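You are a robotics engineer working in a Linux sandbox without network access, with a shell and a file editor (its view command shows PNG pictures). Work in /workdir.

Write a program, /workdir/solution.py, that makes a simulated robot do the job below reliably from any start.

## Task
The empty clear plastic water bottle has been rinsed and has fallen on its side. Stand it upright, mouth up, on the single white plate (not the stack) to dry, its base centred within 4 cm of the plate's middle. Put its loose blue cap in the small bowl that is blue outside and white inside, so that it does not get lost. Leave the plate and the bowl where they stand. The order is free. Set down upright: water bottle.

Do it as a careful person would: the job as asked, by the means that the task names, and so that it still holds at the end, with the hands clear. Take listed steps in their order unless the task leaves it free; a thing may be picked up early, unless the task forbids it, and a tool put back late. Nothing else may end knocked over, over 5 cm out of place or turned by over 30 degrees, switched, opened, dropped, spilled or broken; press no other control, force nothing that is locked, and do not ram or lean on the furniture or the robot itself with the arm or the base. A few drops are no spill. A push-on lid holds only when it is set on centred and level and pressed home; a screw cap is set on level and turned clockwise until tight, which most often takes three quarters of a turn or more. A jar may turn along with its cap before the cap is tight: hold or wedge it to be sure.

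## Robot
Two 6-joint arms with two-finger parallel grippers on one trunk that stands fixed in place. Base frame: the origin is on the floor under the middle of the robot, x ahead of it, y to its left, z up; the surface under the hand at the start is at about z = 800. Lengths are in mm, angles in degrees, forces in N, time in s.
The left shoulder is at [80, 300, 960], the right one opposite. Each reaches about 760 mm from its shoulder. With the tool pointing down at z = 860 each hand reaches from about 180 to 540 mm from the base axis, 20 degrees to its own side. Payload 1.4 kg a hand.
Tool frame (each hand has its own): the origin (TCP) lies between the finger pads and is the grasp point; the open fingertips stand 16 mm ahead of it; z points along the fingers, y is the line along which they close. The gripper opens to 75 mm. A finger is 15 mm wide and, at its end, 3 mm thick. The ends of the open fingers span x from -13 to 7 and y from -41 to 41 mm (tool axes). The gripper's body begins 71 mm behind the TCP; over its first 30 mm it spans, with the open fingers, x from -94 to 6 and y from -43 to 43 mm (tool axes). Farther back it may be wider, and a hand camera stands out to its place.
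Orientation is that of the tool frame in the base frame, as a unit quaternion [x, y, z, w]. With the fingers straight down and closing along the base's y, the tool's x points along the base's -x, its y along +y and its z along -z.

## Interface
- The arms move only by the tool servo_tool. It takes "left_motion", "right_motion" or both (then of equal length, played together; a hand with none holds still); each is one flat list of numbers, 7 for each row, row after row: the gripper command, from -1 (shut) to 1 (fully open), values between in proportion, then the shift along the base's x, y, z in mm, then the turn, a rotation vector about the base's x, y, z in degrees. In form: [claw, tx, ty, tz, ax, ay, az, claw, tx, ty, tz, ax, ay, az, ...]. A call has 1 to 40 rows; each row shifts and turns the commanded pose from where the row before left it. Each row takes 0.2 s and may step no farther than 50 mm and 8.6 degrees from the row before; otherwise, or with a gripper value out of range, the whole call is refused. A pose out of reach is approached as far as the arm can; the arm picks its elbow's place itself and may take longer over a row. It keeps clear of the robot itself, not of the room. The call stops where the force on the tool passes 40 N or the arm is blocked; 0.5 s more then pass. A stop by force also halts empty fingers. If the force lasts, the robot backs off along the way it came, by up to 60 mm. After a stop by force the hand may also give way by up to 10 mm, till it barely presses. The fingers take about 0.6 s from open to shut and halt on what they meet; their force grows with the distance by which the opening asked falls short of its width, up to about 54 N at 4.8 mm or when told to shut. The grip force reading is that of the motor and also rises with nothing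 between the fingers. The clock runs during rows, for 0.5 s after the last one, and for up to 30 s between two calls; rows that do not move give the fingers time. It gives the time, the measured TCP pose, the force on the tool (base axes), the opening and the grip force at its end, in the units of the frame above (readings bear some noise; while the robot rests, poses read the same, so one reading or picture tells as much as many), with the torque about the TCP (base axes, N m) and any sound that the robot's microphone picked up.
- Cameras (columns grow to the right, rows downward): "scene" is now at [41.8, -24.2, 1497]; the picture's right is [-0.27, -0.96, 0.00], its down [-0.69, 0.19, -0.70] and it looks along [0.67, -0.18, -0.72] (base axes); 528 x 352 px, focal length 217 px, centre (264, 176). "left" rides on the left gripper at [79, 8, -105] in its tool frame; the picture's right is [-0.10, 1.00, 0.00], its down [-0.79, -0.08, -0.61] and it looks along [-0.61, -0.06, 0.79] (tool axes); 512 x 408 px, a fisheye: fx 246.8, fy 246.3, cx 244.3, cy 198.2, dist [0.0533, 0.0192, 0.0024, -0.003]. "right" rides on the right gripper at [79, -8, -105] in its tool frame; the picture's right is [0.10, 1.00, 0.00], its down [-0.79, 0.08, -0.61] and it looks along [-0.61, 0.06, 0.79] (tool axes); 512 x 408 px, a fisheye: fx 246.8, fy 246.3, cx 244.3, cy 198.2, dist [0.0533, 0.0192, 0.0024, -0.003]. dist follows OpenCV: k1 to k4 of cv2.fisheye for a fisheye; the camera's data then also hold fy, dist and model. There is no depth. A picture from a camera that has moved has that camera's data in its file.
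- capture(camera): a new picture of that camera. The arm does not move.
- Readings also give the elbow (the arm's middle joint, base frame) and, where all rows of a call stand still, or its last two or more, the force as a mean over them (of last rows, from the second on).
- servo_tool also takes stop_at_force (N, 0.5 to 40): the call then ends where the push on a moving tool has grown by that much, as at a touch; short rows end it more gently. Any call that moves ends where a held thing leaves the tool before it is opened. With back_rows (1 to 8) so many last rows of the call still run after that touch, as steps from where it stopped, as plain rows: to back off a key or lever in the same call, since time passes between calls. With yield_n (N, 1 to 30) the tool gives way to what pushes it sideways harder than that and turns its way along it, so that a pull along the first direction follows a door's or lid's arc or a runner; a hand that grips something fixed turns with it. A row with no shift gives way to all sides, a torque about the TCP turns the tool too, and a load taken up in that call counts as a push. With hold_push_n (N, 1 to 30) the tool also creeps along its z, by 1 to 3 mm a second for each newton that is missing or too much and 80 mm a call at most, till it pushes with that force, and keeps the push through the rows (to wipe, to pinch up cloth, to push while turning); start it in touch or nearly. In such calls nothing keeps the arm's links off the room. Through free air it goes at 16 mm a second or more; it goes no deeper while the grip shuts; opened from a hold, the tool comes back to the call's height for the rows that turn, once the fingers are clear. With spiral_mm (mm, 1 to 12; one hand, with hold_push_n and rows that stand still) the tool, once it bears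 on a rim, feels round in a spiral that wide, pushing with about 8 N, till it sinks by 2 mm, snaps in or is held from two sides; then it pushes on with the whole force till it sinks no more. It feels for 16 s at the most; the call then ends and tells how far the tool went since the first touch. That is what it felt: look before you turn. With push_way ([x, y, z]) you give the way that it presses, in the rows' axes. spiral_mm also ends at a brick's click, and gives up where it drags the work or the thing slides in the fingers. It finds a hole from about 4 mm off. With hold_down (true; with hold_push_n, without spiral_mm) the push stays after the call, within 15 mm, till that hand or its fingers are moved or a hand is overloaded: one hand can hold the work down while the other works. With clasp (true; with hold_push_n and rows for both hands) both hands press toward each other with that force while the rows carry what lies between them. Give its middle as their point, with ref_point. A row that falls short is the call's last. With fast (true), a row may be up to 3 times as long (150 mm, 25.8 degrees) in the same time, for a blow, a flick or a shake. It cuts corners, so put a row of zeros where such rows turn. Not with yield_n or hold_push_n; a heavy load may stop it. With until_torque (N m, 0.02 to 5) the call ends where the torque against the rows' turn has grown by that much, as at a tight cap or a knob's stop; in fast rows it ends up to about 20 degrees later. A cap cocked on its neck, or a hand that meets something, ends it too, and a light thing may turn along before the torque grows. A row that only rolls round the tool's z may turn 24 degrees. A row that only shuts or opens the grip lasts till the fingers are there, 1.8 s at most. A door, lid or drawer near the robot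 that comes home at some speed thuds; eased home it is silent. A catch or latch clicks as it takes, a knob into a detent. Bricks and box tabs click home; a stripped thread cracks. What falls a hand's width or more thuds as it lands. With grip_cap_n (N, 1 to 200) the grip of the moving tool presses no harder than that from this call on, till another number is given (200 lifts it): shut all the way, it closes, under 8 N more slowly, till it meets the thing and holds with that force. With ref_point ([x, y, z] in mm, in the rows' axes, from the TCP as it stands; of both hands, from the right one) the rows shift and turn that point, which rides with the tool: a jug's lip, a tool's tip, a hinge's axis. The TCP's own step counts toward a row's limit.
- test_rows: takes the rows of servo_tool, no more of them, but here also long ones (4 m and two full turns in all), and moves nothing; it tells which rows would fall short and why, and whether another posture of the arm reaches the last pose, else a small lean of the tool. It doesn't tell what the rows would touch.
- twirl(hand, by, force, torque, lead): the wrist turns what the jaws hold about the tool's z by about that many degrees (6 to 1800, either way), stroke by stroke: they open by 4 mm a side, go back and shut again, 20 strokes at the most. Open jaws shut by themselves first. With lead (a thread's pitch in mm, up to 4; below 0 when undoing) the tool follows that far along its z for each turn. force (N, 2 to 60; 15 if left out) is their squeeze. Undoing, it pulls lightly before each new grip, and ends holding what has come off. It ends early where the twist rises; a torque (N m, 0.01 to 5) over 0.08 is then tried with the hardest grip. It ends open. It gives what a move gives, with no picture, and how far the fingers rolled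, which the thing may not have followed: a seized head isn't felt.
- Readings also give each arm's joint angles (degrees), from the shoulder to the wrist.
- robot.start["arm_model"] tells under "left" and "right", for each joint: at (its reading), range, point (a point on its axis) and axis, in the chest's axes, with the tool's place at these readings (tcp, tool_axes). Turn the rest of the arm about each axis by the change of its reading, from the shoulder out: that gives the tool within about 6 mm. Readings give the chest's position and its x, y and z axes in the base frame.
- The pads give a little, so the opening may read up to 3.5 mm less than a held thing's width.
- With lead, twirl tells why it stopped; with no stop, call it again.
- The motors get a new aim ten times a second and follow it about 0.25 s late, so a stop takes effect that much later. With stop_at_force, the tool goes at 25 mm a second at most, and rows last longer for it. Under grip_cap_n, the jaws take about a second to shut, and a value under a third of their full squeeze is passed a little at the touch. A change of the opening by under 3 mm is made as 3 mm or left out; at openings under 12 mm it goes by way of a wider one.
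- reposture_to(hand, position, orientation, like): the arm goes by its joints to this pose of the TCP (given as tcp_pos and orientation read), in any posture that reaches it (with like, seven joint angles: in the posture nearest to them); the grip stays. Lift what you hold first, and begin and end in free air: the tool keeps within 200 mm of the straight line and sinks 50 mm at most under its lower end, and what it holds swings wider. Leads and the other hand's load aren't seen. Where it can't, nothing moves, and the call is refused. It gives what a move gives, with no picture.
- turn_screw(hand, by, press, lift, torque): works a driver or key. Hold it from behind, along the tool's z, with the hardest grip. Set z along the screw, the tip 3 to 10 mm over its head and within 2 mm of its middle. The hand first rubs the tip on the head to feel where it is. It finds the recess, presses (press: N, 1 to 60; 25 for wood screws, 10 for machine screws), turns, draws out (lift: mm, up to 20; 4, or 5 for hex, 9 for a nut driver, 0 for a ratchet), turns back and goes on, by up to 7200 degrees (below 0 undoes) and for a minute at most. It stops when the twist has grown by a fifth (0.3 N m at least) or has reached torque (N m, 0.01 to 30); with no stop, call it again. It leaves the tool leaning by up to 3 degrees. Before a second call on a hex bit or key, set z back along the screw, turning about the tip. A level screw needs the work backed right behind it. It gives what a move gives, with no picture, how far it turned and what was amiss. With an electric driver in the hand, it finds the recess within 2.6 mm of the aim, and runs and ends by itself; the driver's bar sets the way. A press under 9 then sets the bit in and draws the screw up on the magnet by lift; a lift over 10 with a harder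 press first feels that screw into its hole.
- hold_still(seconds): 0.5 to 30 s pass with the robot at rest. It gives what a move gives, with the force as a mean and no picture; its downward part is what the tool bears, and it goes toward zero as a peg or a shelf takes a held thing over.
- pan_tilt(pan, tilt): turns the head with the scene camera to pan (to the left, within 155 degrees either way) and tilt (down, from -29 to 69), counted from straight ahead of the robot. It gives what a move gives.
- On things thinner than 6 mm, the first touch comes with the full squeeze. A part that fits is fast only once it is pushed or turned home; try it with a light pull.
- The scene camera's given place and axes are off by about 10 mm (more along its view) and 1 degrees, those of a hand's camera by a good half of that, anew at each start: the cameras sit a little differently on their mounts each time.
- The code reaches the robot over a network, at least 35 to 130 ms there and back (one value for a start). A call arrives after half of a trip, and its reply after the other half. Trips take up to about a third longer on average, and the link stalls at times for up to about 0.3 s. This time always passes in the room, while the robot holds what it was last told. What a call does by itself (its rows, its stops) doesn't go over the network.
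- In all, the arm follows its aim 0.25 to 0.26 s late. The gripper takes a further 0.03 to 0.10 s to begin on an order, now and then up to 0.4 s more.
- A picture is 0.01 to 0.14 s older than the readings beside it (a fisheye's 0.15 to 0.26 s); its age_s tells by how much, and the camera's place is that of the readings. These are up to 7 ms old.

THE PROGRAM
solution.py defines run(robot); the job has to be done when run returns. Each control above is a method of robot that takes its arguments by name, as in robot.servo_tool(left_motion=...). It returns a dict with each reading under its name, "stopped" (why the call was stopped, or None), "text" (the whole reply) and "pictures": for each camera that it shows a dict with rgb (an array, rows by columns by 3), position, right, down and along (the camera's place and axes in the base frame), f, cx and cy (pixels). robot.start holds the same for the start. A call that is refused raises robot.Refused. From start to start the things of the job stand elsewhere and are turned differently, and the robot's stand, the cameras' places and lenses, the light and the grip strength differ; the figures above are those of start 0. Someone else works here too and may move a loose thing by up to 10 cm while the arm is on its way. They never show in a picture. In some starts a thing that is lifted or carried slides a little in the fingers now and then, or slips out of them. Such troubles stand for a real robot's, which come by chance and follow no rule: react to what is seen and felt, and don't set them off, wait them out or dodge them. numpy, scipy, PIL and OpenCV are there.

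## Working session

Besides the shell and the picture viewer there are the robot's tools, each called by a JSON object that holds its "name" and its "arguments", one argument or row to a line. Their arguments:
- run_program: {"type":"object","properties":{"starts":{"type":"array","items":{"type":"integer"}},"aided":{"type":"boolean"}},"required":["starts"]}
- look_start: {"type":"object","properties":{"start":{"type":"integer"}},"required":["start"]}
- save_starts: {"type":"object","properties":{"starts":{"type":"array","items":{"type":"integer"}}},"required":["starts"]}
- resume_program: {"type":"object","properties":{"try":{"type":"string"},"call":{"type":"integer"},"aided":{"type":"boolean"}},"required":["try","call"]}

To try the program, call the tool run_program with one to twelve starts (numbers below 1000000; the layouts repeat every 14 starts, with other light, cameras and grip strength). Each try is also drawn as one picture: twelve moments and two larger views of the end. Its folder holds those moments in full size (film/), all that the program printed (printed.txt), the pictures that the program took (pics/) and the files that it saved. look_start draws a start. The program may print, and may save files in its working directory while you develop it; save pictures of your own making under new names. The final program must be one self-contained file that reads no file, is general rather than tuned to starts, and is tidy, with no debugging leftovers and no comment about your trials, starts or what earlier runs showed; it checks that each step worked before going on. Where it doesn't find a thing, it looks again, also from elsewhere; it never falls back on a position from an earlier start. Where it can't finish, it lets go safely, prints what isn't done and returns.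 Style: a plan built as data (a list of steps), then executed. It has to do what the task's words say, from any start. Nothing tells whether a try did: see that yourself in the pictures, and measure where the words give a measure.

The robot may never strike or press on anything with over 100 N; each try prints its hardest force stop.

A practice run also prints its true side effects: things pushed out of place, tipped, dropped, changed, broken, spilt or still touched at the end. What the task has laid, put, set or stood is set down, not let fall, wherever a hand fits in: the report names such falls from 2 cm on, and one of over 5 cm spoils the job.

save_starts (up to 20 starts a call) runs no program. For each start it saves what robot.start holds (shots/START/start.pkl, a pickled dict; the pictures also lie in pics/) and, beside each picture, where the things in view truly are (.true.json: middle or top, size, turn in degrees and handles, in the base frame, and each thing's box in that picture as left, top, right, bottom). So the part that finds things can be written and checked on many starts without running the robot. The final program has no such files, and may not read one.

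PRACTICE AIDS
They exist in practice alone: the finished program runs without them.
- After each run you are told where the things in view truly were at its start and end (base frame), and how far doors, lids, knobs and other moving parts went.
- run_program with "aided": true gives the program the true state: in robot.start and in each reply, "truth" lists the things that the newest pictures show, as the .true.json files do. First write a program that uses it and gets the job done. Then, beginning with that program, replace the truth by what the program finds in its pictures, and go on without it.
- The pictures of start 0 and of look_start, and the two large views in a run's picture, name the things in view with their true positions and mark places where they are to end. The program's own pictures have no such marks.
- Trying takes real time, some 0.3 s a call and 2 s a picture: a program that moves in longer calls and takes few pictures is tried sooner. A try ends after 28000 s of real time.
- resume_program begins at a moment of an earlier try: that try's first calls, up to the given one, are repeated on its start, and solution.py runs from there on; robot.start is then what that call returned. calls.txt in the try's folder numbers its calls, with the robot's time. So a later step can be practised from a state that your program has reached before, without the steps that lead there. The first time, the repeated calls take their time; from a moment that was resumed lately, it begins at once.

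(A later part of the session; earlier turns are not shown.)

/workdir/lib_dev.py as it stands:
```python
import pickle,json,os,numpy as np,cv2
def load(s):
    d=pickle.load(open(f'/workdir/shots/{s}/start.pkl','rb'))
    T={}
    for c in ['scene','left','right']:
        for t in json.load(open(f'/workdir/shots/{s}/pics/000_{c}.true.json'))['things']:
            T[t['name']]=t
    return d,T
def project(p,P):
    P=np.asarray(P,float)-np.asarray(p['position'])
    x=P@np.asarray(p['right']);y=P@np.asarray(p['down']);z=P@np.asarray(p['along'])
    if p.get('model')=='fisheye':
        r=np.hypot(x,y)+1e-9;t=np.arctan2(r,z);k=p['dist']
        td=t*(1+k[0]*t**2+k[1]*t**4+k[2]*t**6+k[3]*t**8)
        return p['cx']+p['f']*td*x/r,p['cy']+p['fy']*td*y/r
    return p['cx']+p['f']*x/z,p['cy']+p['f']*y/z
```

View /tmp/m.png

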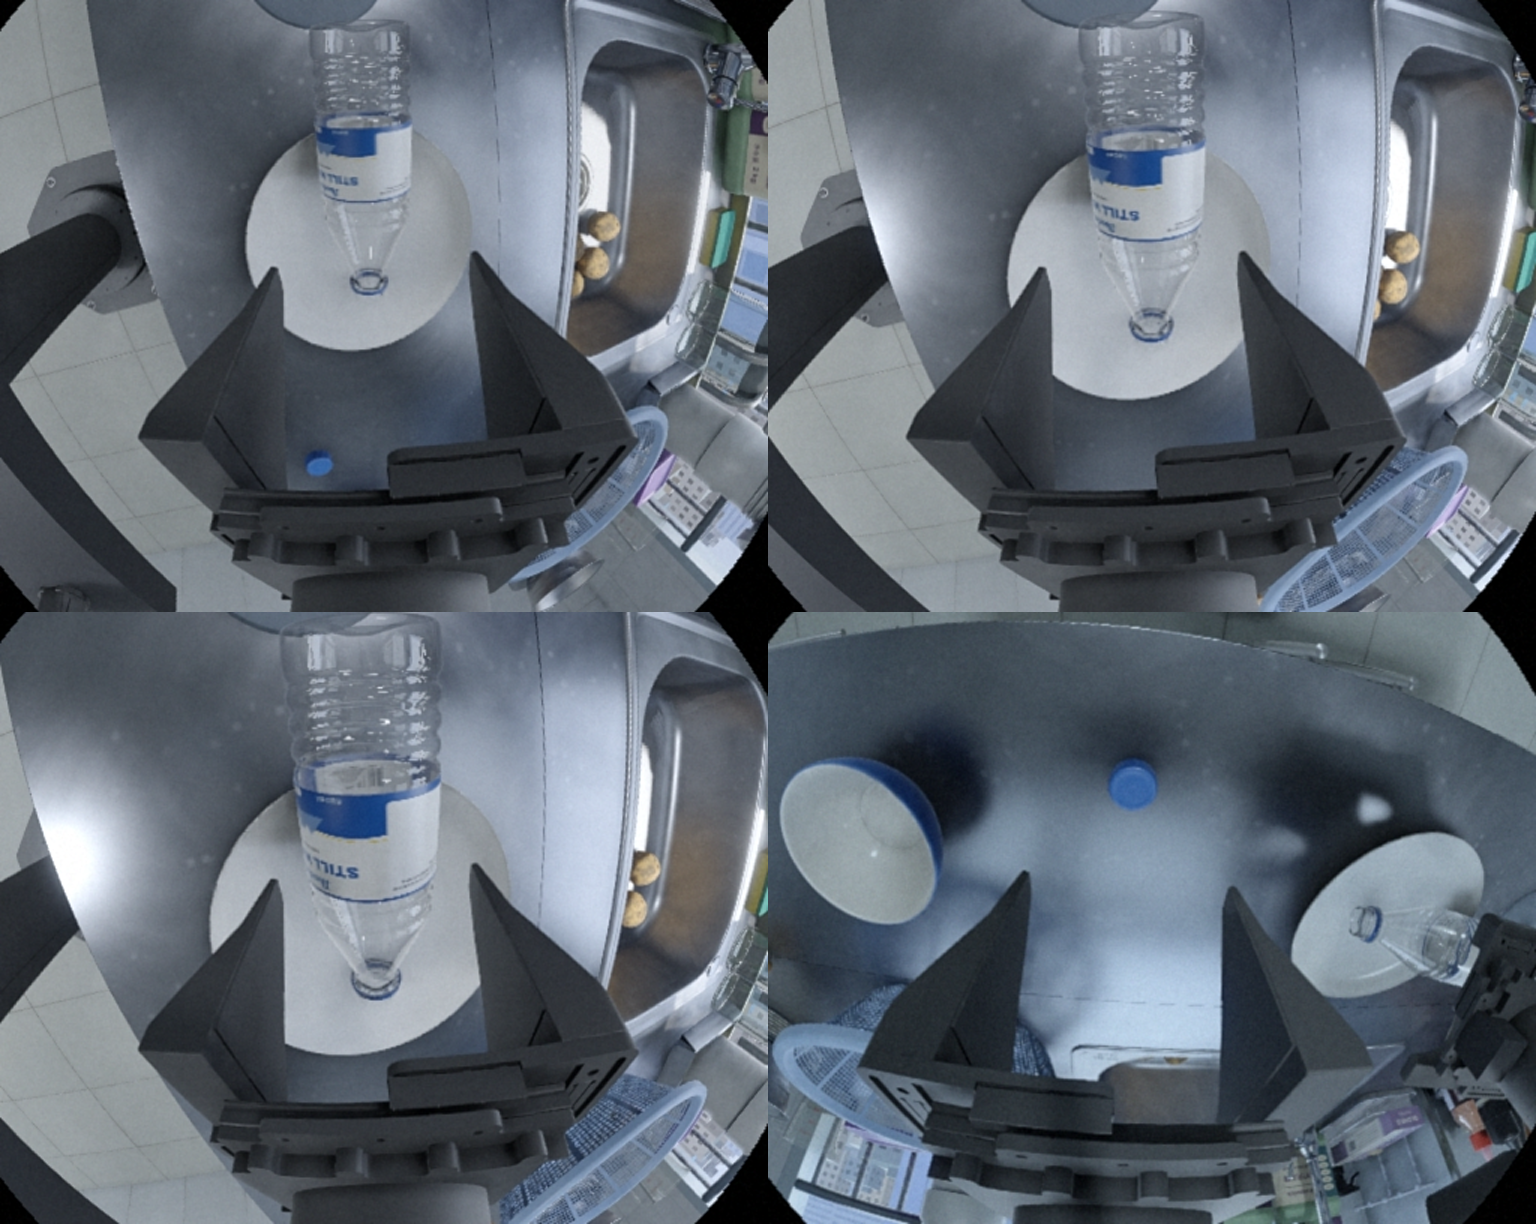

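```bash
cd /workdir; python3 -c "
import pickle,numpy as np
L=pickle.load(open('runs/002_start1/log.pkl','rb'))
for t,r in L:
    if 'left_joint angles' in r: print(t,r['left_joint angles'],r['left_wrist_torque'],r['right_joint angles'],r['right_wrist_force'])
print([r['truth'][0] for t,r in L if t=='left'][0])
from lib_dev import *
ims=[]
for s in [0,1,2,3,4,5,6,7,8,11,12,13]:
    d,T=load(s);p=d['pictures']['left']
    print(s,p['f'],p['cx'],p['cy'],p['dist'],d['left_finger_gap'])
    ims.append(p['rgb'][140:330,90:430,::-1])
cv2.imwrite('/tmp/m.png',np.vstack([np.hstack(ims[i*4:i*4+4]) for i in range(3)]))
"
```

```text
start [0.1, 26.7, 0.0, 93.1, 59.7, 90.1, -0.2] [-0.03, -0.01, 0.0] [0.3, 26.8, 0.0, 93.3, 59.9, 90.4, -0.3] [-0.2, 0.4, 0.6]
zero [0.1, 26.7, 0.0, 93.1, 59.7, 90.1, -0.2] [0.0, -0.02, -0.01] [0.3, 26.8, 0.0, 93.3, 59.9, 90.4, -0.3] [0.9, 0.4, 0.0]
zero [0.1, 26.7, 0.0, 93.1, 59.7, 90.1, -0.2] [-0.02, 0.0, -0.02] [0.3, 26.8, 0.0, 93.3, 59.9, 90.4, -0.3] [-0.3, 0.6, -1.4]
move right [ 330 -420 1000] [0.1, 26.7, 0.0, 93.1, 59.7, 90.1, -0.2] [0.0, -0.03, 0.01] [-20.6, 15.1, 0.0, 84.3, 81.7, 90.4, -20.5] [2.3, 0.7, -0.4]
move left [ 330  380 1000] [-14.0, 11.8, 0.0, 88.2, 80.7, 90.4, -13.7] [0.04, -0.02, 0.04] [-20.6, 15.1, 0.0, 84.3, 81.7, 90.4, -20.5] [0.6, -0.4, -1.2]
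pan [-14.0, 11.8, 0.0, 88.2, 80.7, 90.4, -13.7] [0.06, -0.04, 0.04] [-20.6, 15.1, 0.0, 84.2, 81.7, 90.4, -20.5] [0.3, -0.8, -1.2]
move left [481.  75. 991.] [38.5, 48.7, 0.0, 35.1, 83.3, 109.0, -51.2] [-0.32, -0.23, 0.03] [-20.6, 15.1, 0.0, 84.2, 81.7, 90.4, -20.5] [1.1, 0.6, -1.4]
move left [481.  75. 991.] [38.8, 50.0, 0.0, 35.3, 83.4, 110.5, -51.3] [-0.4, -0.5, 0.02] [-20.6, 15.0, 0.0, 84.2, 81.7, 90.4, -20.5] [0.7, 0.1, -0.4]
move left [498.  84. 945.] [37.2, 49.6, 0.0, 48.1, 77.9, 110.3, -52.8] [-0.01, -0.09, 0.02] [-20.6, 15.0, 0.0, 84.2, 81.7, 90.4, -20.5] [0.9, -0.1, -1.1]
move left [498.  84. 945.] [37.0, 49.0, 0.0, 48.8, 72.5, 110.1, -52.9] [0.05, -0.01, 0.03] [-20.6, 15.0, 0.0, 84.2, 81.7, 90.4, -20.5] [0.4, 0.8, -1.1]
move left [515.  93. 899.] [34.8, 49.4, 0.0, 56.5, 62.4, 109.4, -55.7] [0.02, 0.05, 0.07] [-20.6, 15.0, 0.0, 84.2, 81.7, 90.4, -20.5] [1.2, -0.2, -2.0]
move left [515.  93. 899.] [34.7, 49.5, 0.0, 56.6, 62.2, 109.4, -55.6] [-0.02, 0.03, 0.0] [-20.6, 15.0, 0.0, 84.2, 81.7, 90.4, -20.5] [1.1, 0.0, -1.3]
move right [ 450. -200.  926.] [34.7, 49.5, 0.0, 56.7, 62.2, 109.4, -55.7] [0.03, 0.03, 0.03] [12.8, 39.0, 0.0, 62.6, 77.1, 89.7, 12.7] [-11.3, -4.0, -3.2]
move right [ 450. -200.  866.] [34.7, 49.5, 0.0, 56.7, 62.2, 109.4, -55.7] [0.03, 0.04, 0.01] [12.9, 42.3, 0.0, 71.8, 65.1, 90.0, 12.7] [1.1, 0.1, 1.9]
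{'name': 'water bottle', 'centre': [535.0, 103.0, 843.0], 'size': [64.0, 64.0, 213.0], 'yaw': 141.0, 'tilt': 103, 'foot_top_z': [780.0, 905.0]}
0 246.8 244.3 198.2 [ 0.0533  0.0192  0.0024 -0.003 ] 74.9
1 246.8 244.3 198.2 [ 0.0533  0.0192  0.0024 -0.003 ] 75.0
2 246.8 244.3 198.2 [ 0.0533  0.0192  0.0024 -0.003 ] 75.1
3 246.8 244.3 198.2 [ 0.0533  0.0192  0.0024 -0.003 ] 75.0
4 246.8 244.3 198.2 [ 0.0533  0.0192  0.0024 -0.003 ] 75.0
5 246.8 244.3 198.2 [ 0.0533  0.0192  0.0024 -0.003 ] 75.0
6 246.8 244.3 198.2 [ 0.0533  0.0192  0.0024 -0.003 ] 75.1
7 246.8 244.3 198.2 [ 0.0533  0.0192  0.0024 -0.003 ] 75.0
8 246.8 244.3 198.2 [ 0.0533  0.0192  0.0024 -0.003 ] 75.1
11 246.8 244.3 198.2 [ 0.0533  0.0192  0.0024 -0.003 ] 75.0
12 246.8 244.3 198.2 [ 0.0533  0.0192  0.0024 -0.003 ] 75.0
13 246.8 244.3 198.2 [ 0.0533  0.0192  0.0024 -0.003 ] 75.0
```

View /tmp/m.png

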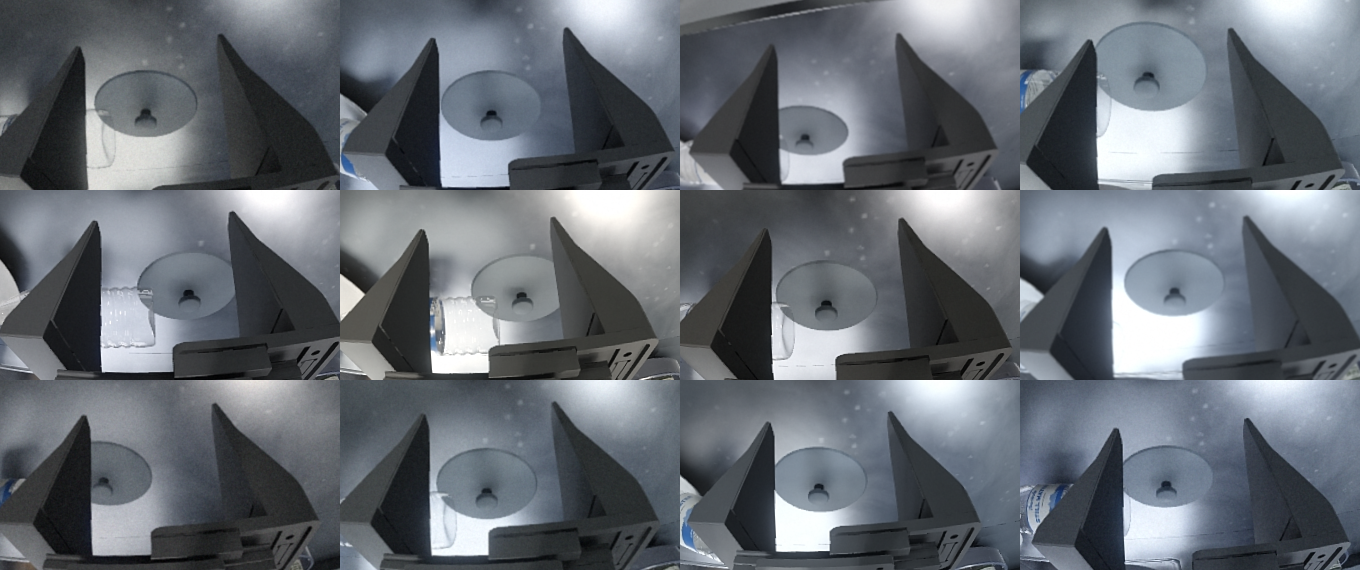

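```bash
cd /workdir; python3 -c "
import cv2,numpy as np
a=[cv2.imread('runs/002_start1/pics/'+f).astype(np.float32) for f in ['000_left.png','011_left.png','015_left.png','018_left.png']]
m=np.mean(a,0)[150:350,80:440]
m=np.clip((m/255)**0.6*300-30,0,255).astype(np.uint8)
m=cv2.resize(m,None,fx=4,fy=4,interpolation=cv2.INTER_CUBIC)
for x in range(80,440,20): cv2.putText(m,str(x),((x-80)*4,12),0,0.4,(0,255,255),1);cv2.line(m,((x-80)*4+2,0),((x-80)*4+2,25),(0,255,255))
for y in range(160,350,20): cv2.putText(m,str(y),(0,(y-150)*4),0,0.4,(0,255,255),1);cv2.line(m,(0,(y-150)*4+2),(40,(y-150)*4+2),(0,255,255))
cv2.imwrite('/tmp/m.png',m)"
```

```text
(no output)
```

View /tmp/m.png

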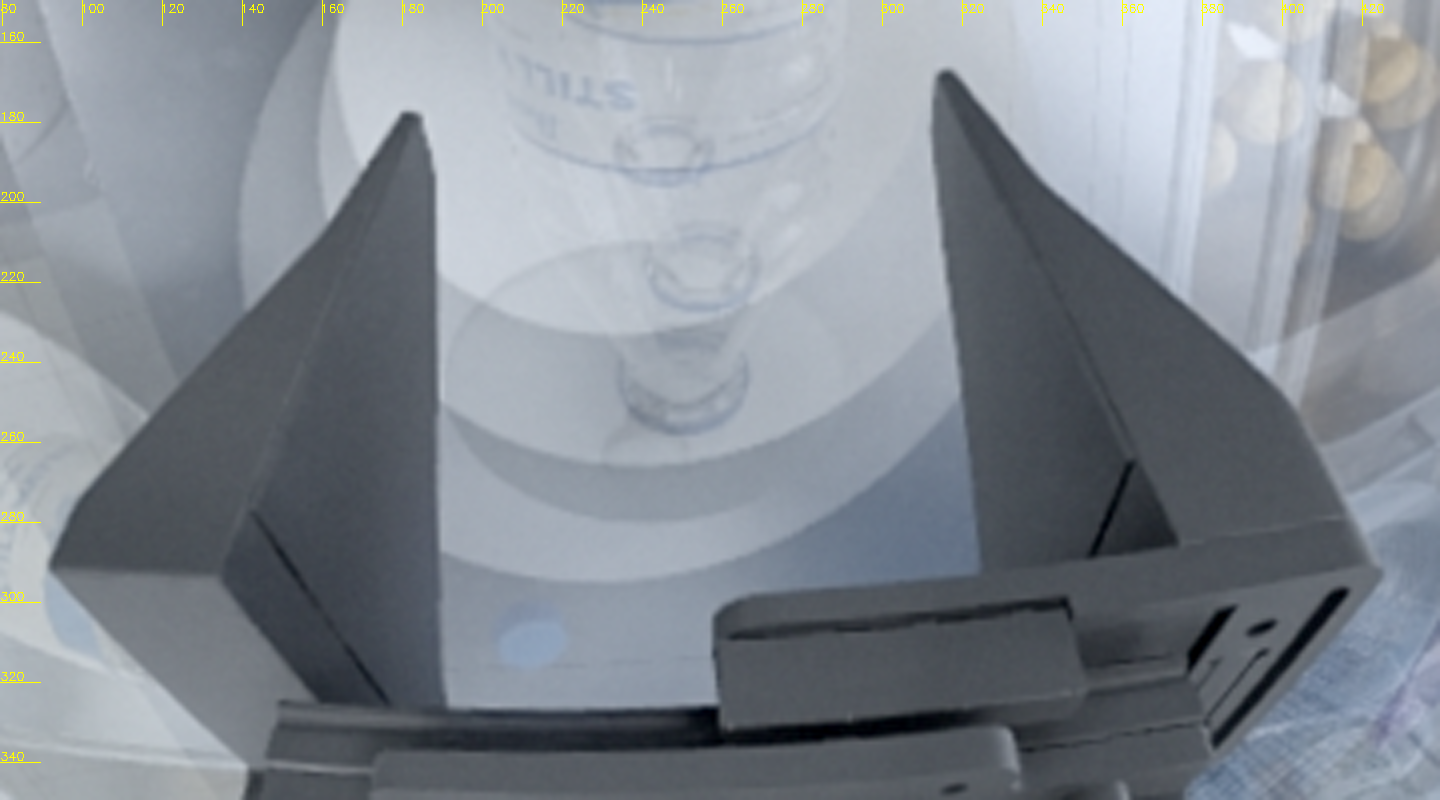

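```bash
mkdir -p /workdir/parts; cd /workdir; cat > parts/a_geom.py <<'E'
import cv2
import numpy as np
from scipy.spatial.transform import Rotation

UP = np.array([0.0, 0.0, 1.0])


# ---------------------------------------------------------------- geometry

def unit(v):
    v = np.asarray(v, float)
    return v / np.maximum(np.linalg.norm(v, axis=-1, keepdims=True), 1e-9)


def turn(degrees):
    """Rotation matrix of a rotation vector given in degrees."""
    return Rotation.from_rotvec(np.radians(degrees)).as_matrix()


def turn_of(matrix):
    """Rotation vector, in degrees, of a rotation matrix."""
    return np.degrees(Rotation.from_matrix(matrix).as_rotvec())


def heading(degrees):
    """Level unit vector(s) at that angle from the base's x."""
    a = np.radians(degrees)
    return np.stack([np.cos(a), np.sin(a), np.zeros_like(a)], -1)


def angle_between(a, b):
    return float(np.degrees(np.arccos(np.clip(unit(a) @ unit(b), -1, 1))))


def circle(centre, axis, radius, count):
    """Points anticlockwise round each axis: (..., 3) gives (..., count, 3)."""
    centre, axis = np.broadcast_arrays(np.asarray(centre, float), unit(axis))
    u = unit(np.cross(axis, np.where(np.abs(axis[..., 2:]) < 0.7, UP, [1.0, 0.0, 0.0])))
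    v = np.cross(axis, u)
    a = np.linspace(0, 2 * np.pi, count, endpoint=False)[:, None]
    return centre[..., None, :] + radius * (np.cos(a) * u[..., None, :] + np.sin(a) * v[..., None, :])


def climb(score, start, spread, rounds=12, count=250):
    """Maximise a vectorised score by the cross-entropy method; gives (best, its score)."""
    rng = np.random.default_rng(0)
    mean = best = np.asarray(start, float)
    cov = np.diag(np.square(np.asarray(spread, float)))
    for _ in range(rounds):
        tries = np.vstack([best, rng.multivariate_normal(mean, cov, count)])
        values = score(tries)
        order = np.argsort(-values)[:count // 8]
        best, top = tries[order[0]], float(values[order[0]])
        steps = tries[order] - mean
        cov = 0.25 * cov + 0.75 * steps.T @ steps / len(steps)
        mean = tries[order].mean(0)
    return best, top


class View:
    """One picture with its camera, and the maps of lightness and blueness made from it."""

    def __init__(self, picture):
        self.rgb = np.asarray(picture["rgb"], np.float32)
        self.pos = np.asarray(picture["position"], float)
        self.axes = np.column_stack([picture["right"], picture["down"], picture["along"]])
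        self.focal = np.array([picture["f"], picture.get("fy", picture["f"])])
        self.centre = np.array([picture["cx"], picture["cy"]])
        self.dist = picture["dist"] if picture.get("model") == "fisheye" else None
        self.maps = {}

    def pixels(self, points):
        p = (np.asarray(points, float) - self.pos) @ self.axes
        if self.dist is None:
            return self.centre + self.focal * p[..., :2] / np.maximum(p[..., 2:], 1.0)
        r = np.linalg.norm(p[..., :2], axis=-1, keepdims=True) + 1e-9
        t = np.minimum(np.arctan2(r, p[..., 2:]), 1.5)
        return self.centre + self.focal * p[..., :2] / r * t * np.polyval([*self.dist[::-1], 1], t * t)

    def shows(self, uv, margin=3):
        rows, cols = self.rgb.shape[:2]
        inside = ((uv >= margin) & (uv <= [cols - 1 - margin, rows - 1 - margin])).all(-1)
        return inside if self.dist is None else inside & (np.linalg.norm(uv - self.centre, axis=-1) < 275)

    def read(self, kind, uv, blur=0.7):
        """The map 'light' or 'blue' (both logarithmic) at these pixels."""
        if (kind, blur) not in self.maps:
            soft = cv2.GaussianBlur(self.rgb, (0, 0), blur) + 12
            self.maps["light", blur] = np.log(soft.mean(2))
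            blue = np.log(soft[..., 2] / soft[..., 0])
            self.maps["blue", blur] = blue - np.median(blue)
        flat = np.asarray(uv, np.float32).reshape(-1, 2)
        padded = np.pad(flat, ((0, -len(flat) % 1024), (0, 0))).reshape(-1, 1024, 2)
        values = cv2.remap(self.maps[kind, blur], padded, None, cv2.INTER_LINEAR, borderMode=cv2.BORDER_REPLICATE)
        return values.ravel()[:len(flat)].reshape(np.shape(uv)[:-1])

    def outline(self, loop):
        """Pixels of a closed curve and the outward normals there."""
        uv = self.pixels(loop)
        along = unit(np.roll(uv, -1, -2) - np.roll(uv, 1, -2))
        normal = along[..., ::-1] * [1, -1]
        side = ((uv - uv.mean(-2, keepdims=True)) * normal).sum((-1, -2), keepdims=True)
        return uv, normal * np.sign(side)

    def step(self, kind, uv, normal, blur):
        """How much the map falls across these pixels along the normals."""
        reach = (0.6 + blur) * normal
        return self.read(kind, uv - reach, blur) - self.read(kind, uv + reach, blur)
E
cat >> lib_dev.py <<'E'
def ray(v,uv):
    d=(np.asarray(uv,float)-v.centre)/v.focal
    if v.dist is not None:
        r=np.linalg.norm(d,axis=-1,keepdims=True)+1e-9
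        ts=np.linspace(0,1.5,2000);t=np.interp(r,ts*np.polyval([*v.dist[::-1],1],ts*ts),ts)
        d=np.concatenate([d/r*np.sin(t),np.cos(t)],-1)
    else: d=np.concatenate([d,np.ones(d.shape[:-1]+(1,))],-1)
    return d@v.axes.T
def draw(v,sets,scale=2,crop=None):
    im=cv2.resize(np.ascontiguousarray(v.rgb[...,::-1]).astype(np.uint8),None,fx=scale,fy=scale,interpolation=cv2.INTER_CUBIC)
    for P,col in sets:
        for u in v.pixels(np.asarray(P).reshape(-1,3)):
            cv2.circle(im,tuple(int(round(x)) for x in (u+.5)*scale-.5),1,col,-1)
    if crop is not None:
        x0,y0,x1,y1=[int(c*scale) for c in crop];im=im[max(y0,0):y1,max(x0,0):x1]
    return im
def sheet(ims,n,path='/tmp/m.png'):
    h=max(i.shape[0] for i in ims);w=max(i.shape[1] for i in ims)
    ims=[cv2.copyMakeBorder(i,0,h-i.shape[0],0,w-i.shape[1],0) for i in ims]
    while len(ims)%n: ims.append(np.zeros_like(ims[0]))
    cv2.imwrite(path,np.vstack([np.hstack(ims[i:i+n]) for i in range(0,len(ims),n)]))
STARTS=[s for s in range(20) if s not in (9,10)]
E
cat > /tmp/f.py <<'E'
import sys;sys.path.insert(0,'/workdir')
from lib_dev import *
exec(open('/workdir/parts/a_geom.py').read())
np.set_printoptions(precision=1,suppress=True)
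def toolview(d,h):
    v=View(d['pictures'][h]);R=Rotation.from_quat(d[h+'_orientation']).as_matrix()
    v.pos=R.T@(v.pos-d[h+'_tcp_pos']);v.axes=R.T@v.axes;return v
d,_=load(1);v=toolview(d,'left');print(v.pos,v.axes.T.round(3).tolist())
def hit(uv,k,val): r=ray(v,uv);return v.pos+r*(val-v.pos[k])/r[k]
for uv in [(184.5,179),(188,195),(189,250),(190.5,325),(180,181),(150,250),(134.5,293)]: print(uv,hit(uv,1,-37.5))
for uv in [(314,168),(313,185),(324.5,292),(318,172),(362,264),(374,285)]: print(uv,hit(uv,1,37.5))
for uv in [(179,179),(161,208),(99,275),(92,291),(134.5,293),(319,168),(340,195),(399,247),(425,293),(374,285)]: print(uv,hit(uv,0,5))
E
python3 /tmp/f.py
```

```text
[  79.4    6.8 -105.1] [[-0.097, 0.995, -0.002], [-0.787, -0.078, -0.612], [-0.61, -0.057, 0.79]]
(184.5, 179) [  1.3 -37.5  20.2]
(188, 195) [ -9.8 -37.5  18.4]
(189, 250) [-31.3 -37.5  -8.9]
(190.5, 325) [-55.3 -37.5 -46.8]
(180, 181) [  5.5 -37.5  11.8]
(150, 250) [ 10.  -37.5 -44.1]
(134.5, 293) [ 10.9 -37.5 -64.6]
(314, 168) [10.9 37.5  5.2]
(313, 185) [ 0.2 37.5  4.6]
(324.5, 292) [-35.3  37.5 -41.1]
(318, 172) [13.3 37.5 -2.8]
(362, 264) [ 17.   37.5 -62.3]
(374, 285) [ 19.3  37.5 -71.6]
(179, 179) [  5.  -38.9  14.8]
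(161, 208) [  5.  -43.1 -11.4]
(99, 275) [  5.  -61.1 -53.3]
(92, 291) [  5.  -61.1 -61.2]
(134.5, 293) [  5.  -41.3 -61.1]
(319, 168) [ 5.  43.  14.2]
(340, 195) [  5.   47.2 -12.1]
(399, 247) [  5.   61.9 -48.5]
(425, 293) [  5.   62.6 -70.5]
(374, 285) [  5.   44.8 -63.6]
```

```bash
cd /workdir; cat > /tmp/f2.py <<'E'
exec(open('/tmp/f.py').read().split('d,_=load(1)')[0])
V=[(s,h,toolview(load(s)[0],h)) for s in STARTS for h in ['left','right']]
print(np.array([v.pos for s,h,v in V[:12]]).tolist())
def edges(m):
    # polyline: inner base, inner tip, tip, outer tip, kink, shoulder
    P=np.array([[m[0],37.5,-30],[m[1],37.5,m[2]],[m[3],38.0,m[4]],[5,m[5],m[4]-1],[5,m[6],-12],[5,m[7],-48]])
    pts=[];tan=[]
    for (a,b),n in zip(zip(P[:-1],P[1:]),[12,3,3,8,8]):
        t=(np.arange(n)[:,None]+.5)/n;pts.append(a+(b-a)*t);tan.append(np.tile(unit(b-a),(n,1)))
    pts=np.vstack(pts);tan=np.vstack(tan)
    return np.vstack([pts,pts*[1,-1,1]]),np.vstack([tan,-tan*[1,-1,1]])
def sc(v,m,x,blur):
    pts,tan=edges(m)
    x=np.atleast_2d(x)
    Q=pts[None]-x[:,None,:3]
    Q=Q-np.cross(np.radians(x[:,None,3:6]),Q-v.pos)
    uv=v.pixels(Q);n=unit(v.pixels(Q+tan)-uv)[...,::-1]*[1,-1]
    e=-v.step('light',uv,n,blur)
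    return np.maximum(np.tanh(e/0.3),0.5*np.tanh(-e/0.3)).mean(-1)-0.004*(x[:,3:]**2).sum(-1)/0.3**2/2
m=np.array([-37,-4.5,12,4,14.8,40.7,45.1,60])
X=np.zeros((len(V),6))
for it in range(4):
    S=[]
    for i,(s,h,v) in enumerate(V):
        x=X[i]
        if it==0: x,_=climb(lambda x:sc(v,m,x,2.0),x,[4,4,4,.1,.1,.1],8)
        X[i],t=climb(lambda x:sc(v,m,x,0.7),x,[1,1,1,.2,.2,.2],8);S.append(t)
    print('mean',X.mean(0).round(2),'sd',X.std(0).round(2),np.mean(S),np.min(S))
    X[:,:3]-=X[:,:3].mean(0)*[1,0,1]
    m,t=climb(lambda M:np.array([np.mean([sc(v,m,X[i],0.7)[0] for i,(s,h,v) in enumerate(V)]) for m in M]),m,[.7]*8,7,48);print(m.round(2).tolist(),t)
for i,(s,h,v) in enumerate(V): print(s,h,X[i],round(S[i],2),end=' | ')
ims=[]
for i in np.argsort(S)[:6]:
    s,h,v=V[i];Q=edges(m)[0]-X[i,:3];Q=Q-np.cross(np.radians(X[i,3:]),Q-v.pos)
    ims.append(draw(v,[(Q,(0,0,255))],2,(90,140,420,310)))
sheet(ims,2)
E
time python3 /tmp/f2.py
```

```text
[[78.80719387051033, 8.982547514144757, -105.08867700381394], [78.54010561186787, -8.16050154138128, -104.40051736016324], [79.40329451434263, 6.830814598820397, -105.12448236345857], [80.0718837808812, -8.135821895480357, -104.69532859619899], [78.83458476996552, 6.990037039111052, -105.6876890954618], [79.78279412264688, -8.365453450955059, -104.63314460792657], [79.47648905862039, 6.890737101891904, -105.32020427775292], [80.08268114637707, -8.134637707245865, -104.4594268114637], [78.21118120991945, 8.244724839677705, -105.48120991943134], [78.67754834296959, -8.647366210619175, -104.38848808350046], [79.16959456013599, 6.859459413514651, -105.33514662133442], [80.11566724332754, -8.067243327566691, -104.55299827001734]]
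mean [ 0.6  0.7 -2.8  0.   0.  -0. ] sd [5.5 4.1 6.3 0.2 0.1 0.1] 0.8413637152691581 0.6925951222799543
[-38.55, -6.27, 14.75, 2.97, 17.27, 39.71, 45.41, 60.53] 0.840477222010152
mean [ 0.   0.7  0.1  0.  -0.  -0. ] sd [5.5 4.1 6.3 0.2 0.1 0.1] 0.8440397974124875 0.7058216210779472
[-38.46, -6.29, 14.75, 3.62, 16.82, 39.91, 45.3, 60.48] 0.8446190038924077
mean [-0.   0.7 -0.  -0.  -0.  -0. ] sd [5.5 4.1 6.3 0.2 0.1 0.1] 0.8450540582539192 0.7026147529597098
[-38.24, -6.44, 15.04, 3.67, 16.84, 39.94, 45.33, 60.48] 0.8452037006816816
mean [-0.   0.7  0.   0.  -0.  -0. ] sd [5.5 4.1 6.2 0.2 0.1 0.1] 0.8454761484600571 0.7030212200545448
[-37.94, -6.74, 15.33, 3.93, 16.64, 39.98, 45.28, 60.51] 0.8455128582985005
0 left [-2.4  1.9 10.7 -0.2  0.1  0.2] 0.78 | 0 right [-2.1 -0.5  1.7  0.1 -0.1 -0.1] 0.82 | 1 left [-0.5 -1.7  1.4  0.1 -0.  -0.1] 0.93 | 1 right [-1.1  2.1  5.9 -0.1 -0.1  0. ] 0.78 | 2 left [ 6.5  1.  -2.6 -0.2  0.1  0.1] 0.83 | 2 right [ 1.1  5.9 -5.  -0.1 -0.1  0. ] 0.7 | 3 left [-6.3  9.6  9.3  0.2  0.  -0.1] 0.88 | 3 right [ 9.6 -4.2 -8.7 -0.1 -0.  -0.1] 0.92 | 4 left [-4.4 -5.   1.5  0.4  0.1 -0.4] 0.95 | 4 right [ 4.6  1.   0.4  0.1 -0.1 -0.1] 0.83 | 5 left [ 0.1  5.1 -1.3 -0.2  0.   0.3] 0.9 | 5 right [-5.4 -1.6 -7.4  0.1 -0.1 -0.1] 0.88 | 6 left [-3.5  2.1  3.   0.4  0.2 -0.2] 0.83 | 6 right [  3.3  -8.4 -12.1  -0.    0.   -0.1] 0.86 | 7 left [-5.7 -1.4  6.4  0.1  0.1 -0.1] 0.81 | 7 right [-12.6  -2.5   5.5  -0.2  -0.1   0.1] 0.8 | 8 left [-1.6  3.7 -3.  -0.2  0.1  0.1] 0.91 | 8 right [ 5.6  1.4  3.3 -0.3 -0.2  0. ] 0.74 | 11 left [-3.4  3.5 -2.6 -0.1  0.   0.1] 0.86 | 11 right [ 3.1 -0.4  9.7  0.2  0.1 -0.1] 0.8 | 12 left [ 12.3   4.2 -14.4  -0.1   0.1   0.1] 0.87 | 12 right [ 4.1  0.2 -0.5 -0.2 -0.2  0.1] 0.81 | 13 left [ 7.2 -3.9  1.2 -0.  -0.1 -0.1] 0.86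 | 13 right [ 3.3  5.   2.4  0.1 -0.  -0. ] 0.75 | 14 left [-7.2 -2.3  2.1  0.1  0.  -0. ] 0.89 | 14 right [-2.4 -1.8  8.2 -0.3 -0.3 -0.1] 0.87 | 15 left [-2.6  4.  -4.8  0.1  0.2 -0. ] 0.93 | 15 right [-12.3   0.8  11.3   0.   -0.1  -0.1] 0.72 | 16 left [ 5.3  4.  -6.8 -0.1  0.1 -0. ] 0.93 | 16 right [ 3.2  7.5  0.4  0.4  0.  -0.2] 0.82 | 17 left [ 0.3 -2.9 -2.1 -0.4  0.   0.2] 0.91 | 17 right [-0.1 -0.7 -9.  -0.1 -0.2  0.1] 0.9 | 18 left [ 5.   6.4 -5.1 -0.1  0.1  0.2] 0.78 | 18 right [-5.1 -8.9  2.9  0.1  0.  -0.2] 0.82 | 19 left [-0.5 -0.4 -6.   0.3 -0.1 -0.2] 0.88 | 19 right [ 5.   3.2  3.9  0.2 -0.  -0.1] 0.88 | 
real	0m15.867s
user	0m15.793s
sys	0m0.264s
```

View /tmp/m.png

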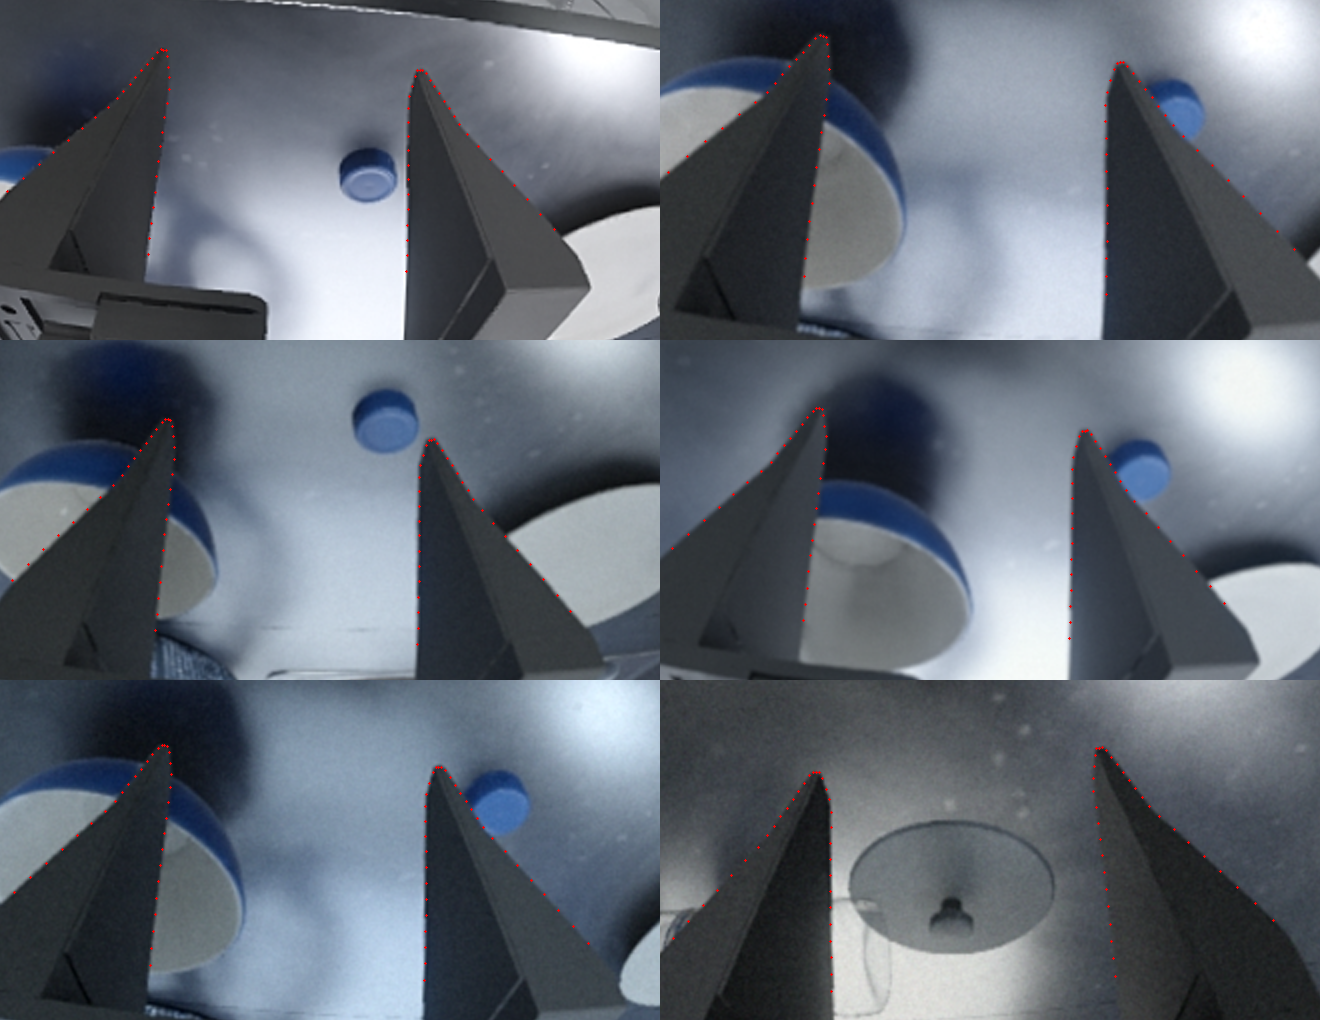

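```bash
cd /workdir; cat > parts/c_kin.py <<'E'


# ---------------------------------------------------------------- arm geometry

class Linkage:
    """Closed-form kinematics of one arm. Joints: yaw, shoulder, elbow, pitch, swing, roll (degrees)."""

    LOW = np.array([-100, -40, 26, -79, -75, -110])
    HIGH = np.array([100, 105, 160, 79, 75, 110])

    def __init__(self, model, chest):
        point, axis = np.array(model["point"]) + chest, np.array(model["axis"])
        wrist = point[6] + axis[6] * ((point[5] - point[6]) @ axis[6])
        self.foot = np.array([point[0, 0], point[0, 1], point[1, 2]])
        self.offset = np.linalg.norm(point[1] - self.foot)
        self.upper, self.fore, self.drop = np.linalg.norm(np.diff([*point[[1, 3, 4]], wrist], axis=0), axis=1)
        self.crook = model["at"][3] - angle_between(point[3] - point[1], point[4] - point[3])
        self.wrist = np.array(model["tool_axes"]) @ (wrist - chest - model["tcp"])

    def joints(self, pos, rot):
        wrist = pos + rot @ self.wrist - self.foot
        yaw = np.degrees(np.arctan2(wrist[..., 1], wrist[..., 0]))
        ahead, side, along = heading(yaw), heading(yaw + 90), rot[..., 2]
        swing = (along * side).sum(-1)
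        link = unit(along - swing[..., None] * side)
        end = wrist - self.drop * link
        out, up = (end * ahead).sum(-1) - self.offset, end[..., 2]
        cosine = (out ** 2 + up ** 2 - self.upper ** 2 - self.fore ** 2) / (2 * self.upper * self.fore)
        bend = np.arccos(np.clip(cosine, -1, 1))
        shoulder = np.arctan2(out, up) - np.arctan2(self.fore * np.sin(bend), self.upper + self.fore * np.cos(bend))
        elbow = bend + np.radians(self.crook)
        pitch = np.arctan2((link * ahead).sum(-1), link[..., 2]) % (2 * np.pi) - shoulder - elbow
        level = np.cross(side, link)
        roll = np.arctan2((rot[..., 0] * np.cross(along, level)).sum(-1), (rot[..., 0] * level).sum(-1))
        return np.stack([yaw, *np.degrees([shoulder, elbow, pitch, np.arcsin(np.clip(swing, -1, 1)), roll])], -1)

    def pose(self, joints):
        yaw, shoulder, elbow, pitch, swing, roll = joints
        ahead, side = heading(yaw), heading(yaw + 90)
        upper, fore, link = (turn(side * a) @ UP for a in
                             (shoulder, shoulder + elbow - self.crook, shoulder + elbow + pitch))
        along = link * np.cos(np.radians(swing)) + side * np.sin(np.radians(swing))
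        across = turn(along * roll) @ np.cross(side, link)
        rot = np.column_stack([across, np.cross(along, across), along])
        wrist = self.foot + self.offset * ahead + self.upper * upper + self.fore * fore + self.drop * link
        return wrist - rot @ self.wrist, rot

    def slack(self, pos, rot):
        """Degrees left to the nearest joint's end; below zero where the pose is out of reach."""
        joints = self.joints(pos, rot)
        return np.minimum(joints - self.LOW, self.HIGH - joints).min(-1)
E
cat > parts/x_exp1.py <<'E'
import pickle
def graspR(axis,alpha,beta):
    axis=unit(axis);dn=unit(-UP+axis*axis[2]);dn=turn(axis*beta)@dn;a=np.radians(alpha)
    z=np.cos(a)*dn-np.sin(a)*axis;x=-np.cos(a)*axis-np.sin(a)*dn
    return np.c_[x,np.cross(z,x),z]
def placeR(yaw,alpha):
    h=heading(yaw);a=np.radians(alpha)
    z=np.cos(a)*h-np.sin(a)*UP;x=-np.cos(a)*UP-np.sin(a)*h
    return np.c_[x,np.cross(z,x),z]
def run(robot):
    log=[];S={'r':robot.start}
    K={h:Linkage(robot.start['arm_model'][h],np.array(robot.start['chest position'])) for h in ['left','right']}
    def pose(h): return np.array(S['r'][h+'_tcp_pos']),Rotation.from_quat(S['r'][h+'_orientation']).as_matrix()
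    C={h:pose(h) for h in K};G={h:1.0 for h in K}
    def rec(tag,r):
        if 'left_tcp_pos' in r: S['r']=r
        log.append((tag,r,S['r']));return r
    def cap(c,tag=''):
        r=rec(c+' '+tag,robot.capture(camera=c));T={t['name']:t for t in r['truth']}
        print('  pic',c,tag,[(k,T[k]['centre'],T[k]['tilt']) for k in ['water bottle','lid'] if k in T]);return T
    def move(h,p,R,joint=False,fix=False,step=30,**kw):
        p=np.array(p,float)
        p0,R0=pose(h) if fix else C[h]
        if joint:
            q0,q1=K[h].joints(p0,R0),K[h].joints(p,R);n=int(np.abs(q1-q0).sum()/9)+2
            P=[K[h].pose(q0+(q1-q0)*t) for t in np.linspace(0,1,n+1)];P[0]=(p0,R0);P[-1]=(p,R)
        else:
            w=turn_of(R@R0.T);n=int(max(1,np.ceil(np.linalg.norm(p-p0)/step),np.ceil(np.linalg.norm(w)/7)))
            P=[(p0+(p-p0)*t,turn(w*t)@R0) for t in np.linspace(0,1,n+1)]
        rows=[[G[h],*(b[0]-a[0]),*turn_of(b[1]@a[1].T)] for a,b in zip(P,P[1:])]
        C[h]=(C[h][0]+p-p0,R@R0.T@C[h][1])
        for i in range(0,len(rows),40):
            r=rec(f'move {h}',robot.servo_tool(**{h+'_motion':[float(x) for x in np.ravel(rows[i:i+40])]},**kw))
        p1,R1=pose(h)
        print(h,np.round(p),'err',np.round(p1-p,1),np.round(turn_of(R1@R.T),1),'dq',np.round(K[h].joints(p1,R1)-K[h].joints(*C[h]),1),'slack',round(K[h].slack(p,R)),'F',r[h+'_wrist_force'],'gap',r[h+'_finger_gap'],r[h+'_finger_force'],r['stopped'],r['clock'])
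        if r['stopped']: C[h]=pose(h)
    def grip(h,gap,n=1,**kw):
        G[h]=gap/37.5-1
        r=rec('grip',robot.servo_tool(**{h+'_motion':[G[h],0,0,0,0,0,0]*n},**kw))
        print(h,'grip',gap,r[h+'_finger_gap'],r[h+'_finger_force'],r['clock'],[l for l in r['text'].split('\n') if not l.startswith(('left_','right_','chest','head','clock'))])
    rec('start',robot.start)
    D=np.diag([-1.,1,-1]);tiltD=lambda yaw,t: turn(UP*yaw)@turn([0,-t,0])@D
    move('right',[330,-450,1000],tiltD(-25,15));move('left',[330,420,1000],tiltD(20,15))
    rec('pan',robot.pan_tilt(pan=-8,tilt=55))
    T=cap('scene','survey')
    c=np.array(T['lid']['centre']);R=tiltD(10,15)
    for b in [110,50]:
        move('right',c+[0,0,b],R,joint=b>100);c=np.array(cap('right','cap')['lid']['centre'])
    move('right',c+[0,0,25],R,fix=True);cap('right','cap')
    move('right',c+[0,0,-2],R,fix=True,stop_at_force=4,step=5);cap('right','touch')
    move('right',pose('right')[0]+[0,0,2],R,fix=True)
    grip('right',0,6,grip_cap_n=12)
    move('right',c+[0,0,110],R);T2=cap('right','held cap')
    b=np.array(T['rice bowl']['centre']);R=tiltD(0,20)
    move('right',[b[0],b[1],915],R);cap('right','bowl')
    move('right',[b[0],b[1],870],R,fix=True);cap('right','bowl')
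    move('right',[b[0],b[1],815],R,fix=True,stop_at_force=4,step=5);cap('right','in bowl')
    grip('right',42,3)
    move('right',[b[0],b[1],915],R);grip('right',75);cap('right','after')
    move('right',[330,-450,1000],tiltD(-25,15),joint=True)
    T=cap('scene','survey')
    c=np.array(T['water bottle']['centre']);t=np.radians(T['water bottle']['tilt']);ax=np.array([0,-np.sin(t),np.cos(t)])
    for be in range(0,40,2):
        R=graspR(ax,10,be)
        if min(K['left'].slack(c-b*R[:,2],R) for b in [0,70])>3: break
    print('beta',be)
    Rv=graspR(ax,5,be+8)
    move('left',c-130*Rv[:,2],Rv,joint=True);cap('left','view')
    move('left',c-70*R[:,2],R);c=np.array(cap('left','pre')['water bottle']['centre'])
    move('left',c-45*R[:,2],R,fix=True);cap('left','pre')
    move('left',c-20*R[:,2],R,fix=True,step=10)
    move('left',c-5*R[:,2],R,fix=True,step=5);cap('left','at')
    grip('left',0,8,grip_cap_n=8);cap('left','gripped')
    move('left',c+[-20,0,70],graspR(ax,0,be+5),step=15);cap('left','lifted')
    pl=np.array(T['side plate']['centre']);R=placeR(-40,10)
    move('left',[pl[0],pl[1],809+107+45],R,joint=True);cap('left','upright');cap('scene','upright')
    move('right',[pl[0]-60,pl[1]-200,930],turn(UP*75)@turn([0,-20,0])@D,joint=True);cap('right','upright')
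    move('left',[pl[0],pl[1],809+107+25],R,fix=True,step=10)
    move('left',[pl[0],pl[1],809+107-20],R,fix=True,stop_at_force=3,step=4);cap('left','down');cap('right','down')
    grip('left',75,5);cap('left','open')
    move('left',pose('left')[0]-70*heading(-40)+[0,0,10],R,fix=True,step=10);cap('left','back')
    move('left',pose('left')[0]-50*heading(-40)+[0,0,80],R,fix=True);cap('right','end');cap('scene','end')
    pickle.dump(log,open('log.pkl','wb'))
E
cat parts/a_geom.py parts/c_kin.py parts/x_exp1.py > solution.py
python3 -c "
exec(open('solution.py').read())
from lib_dev import *
L=pickle.load(open('runs/002_start1/log.pkl','rb'));d=L[0][1]
for h in ['left','right']:
  k=Linkage(d['arm_model'][h],np.array(d['chest position']));print(vars(k))
  for t,r in L[8:]:
    if h+'_tcp_pos' in r:
        p,R=np.array(r[h+'_tcp_pos']),Rotation.from_quat(r[h+'_orientation']).as_matrix();q=k.joints(p,R);print(q.round(1),r[h+'_joint angles'],np.abs(k.pose(q)[0]-p).max().round(3),np.abs(k.pose(q)[1]-R).max().round(4))
" | sed -n '1,4p;10,20p'
```

```text
{'foot': array([ 60. , 300. , 959.9]), 'offset': np.float64(20.0), 'upper': np.float64(264.0362096379965), 'fore': np.float64(252.22200538414563), 'drop': np.float64(74.03540558437241), 'crook': 13.7676481513234, 'wrist': array([-4.40203737e+01, -6.38521228e-02, -1.66306495e+02])}
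[-38.8  49.8  35.7  83.2  20.5  51.4] [38.8, 50.0, 0.0, 35.3, 83.4, 110.5, -51.3] 0.0 0.0
[-37.2  49.6  48.2  77.9  20.4  52.9] [37.2, 49.6, 0.0, 48.1, 77.9, 110.3, -52.8] 0.0 0.0
[-37.   49.1  48.6  72.7  20.1  52.8] [37.0, 49.0, 0.0, 48.8, 72.5, 110.1, -52.9] 0.0 0.0
[-20.6  15.   84.2  81.7  -0.4 -20.5] [-20.6, 15.0, 0.0, 84.2, 81.7, 90.4, -20.5] 0.0 0.0
[-20.6  15.1  84.2  81.7  -0.4 -20.5] [-20.6, 15.0, 0.0, 84.2, 81.7, 90.4, -20.5] 0.0 0.0
[-20.6  15.   84.2  81.7  -0.5 -20.4] [-20.6, 15.0, 0.0, 84.2, 81.7, 90.4, -20.5] 0.0 0.0
[-20.6  15.   84.2  81.7  -0.5 -20.5] [-20.6, 15.0, 0.0, 84.2, 81.7, 90.4, -20.5] 0.0 0.0
[-20.6  15.1  84.1  81.8  -0.5 -20.5] [-20.6, 15.0, 0.0, 84.2, 81.7, 90.4, -20.5] 0.0 0.0
[12.8 39.1 62.4 77.2  0.3 12.7] [12.8, 39.0, 0.0, 62.6, 77.1, 89.7, 12.7] 0.0 0.0
[12.9 42.2 71.8 65.1  0.  12.8] [12.9, 42.3, 0.0, 71.8, 65.1, 90.0, 12.7] 0.0 0.0
```

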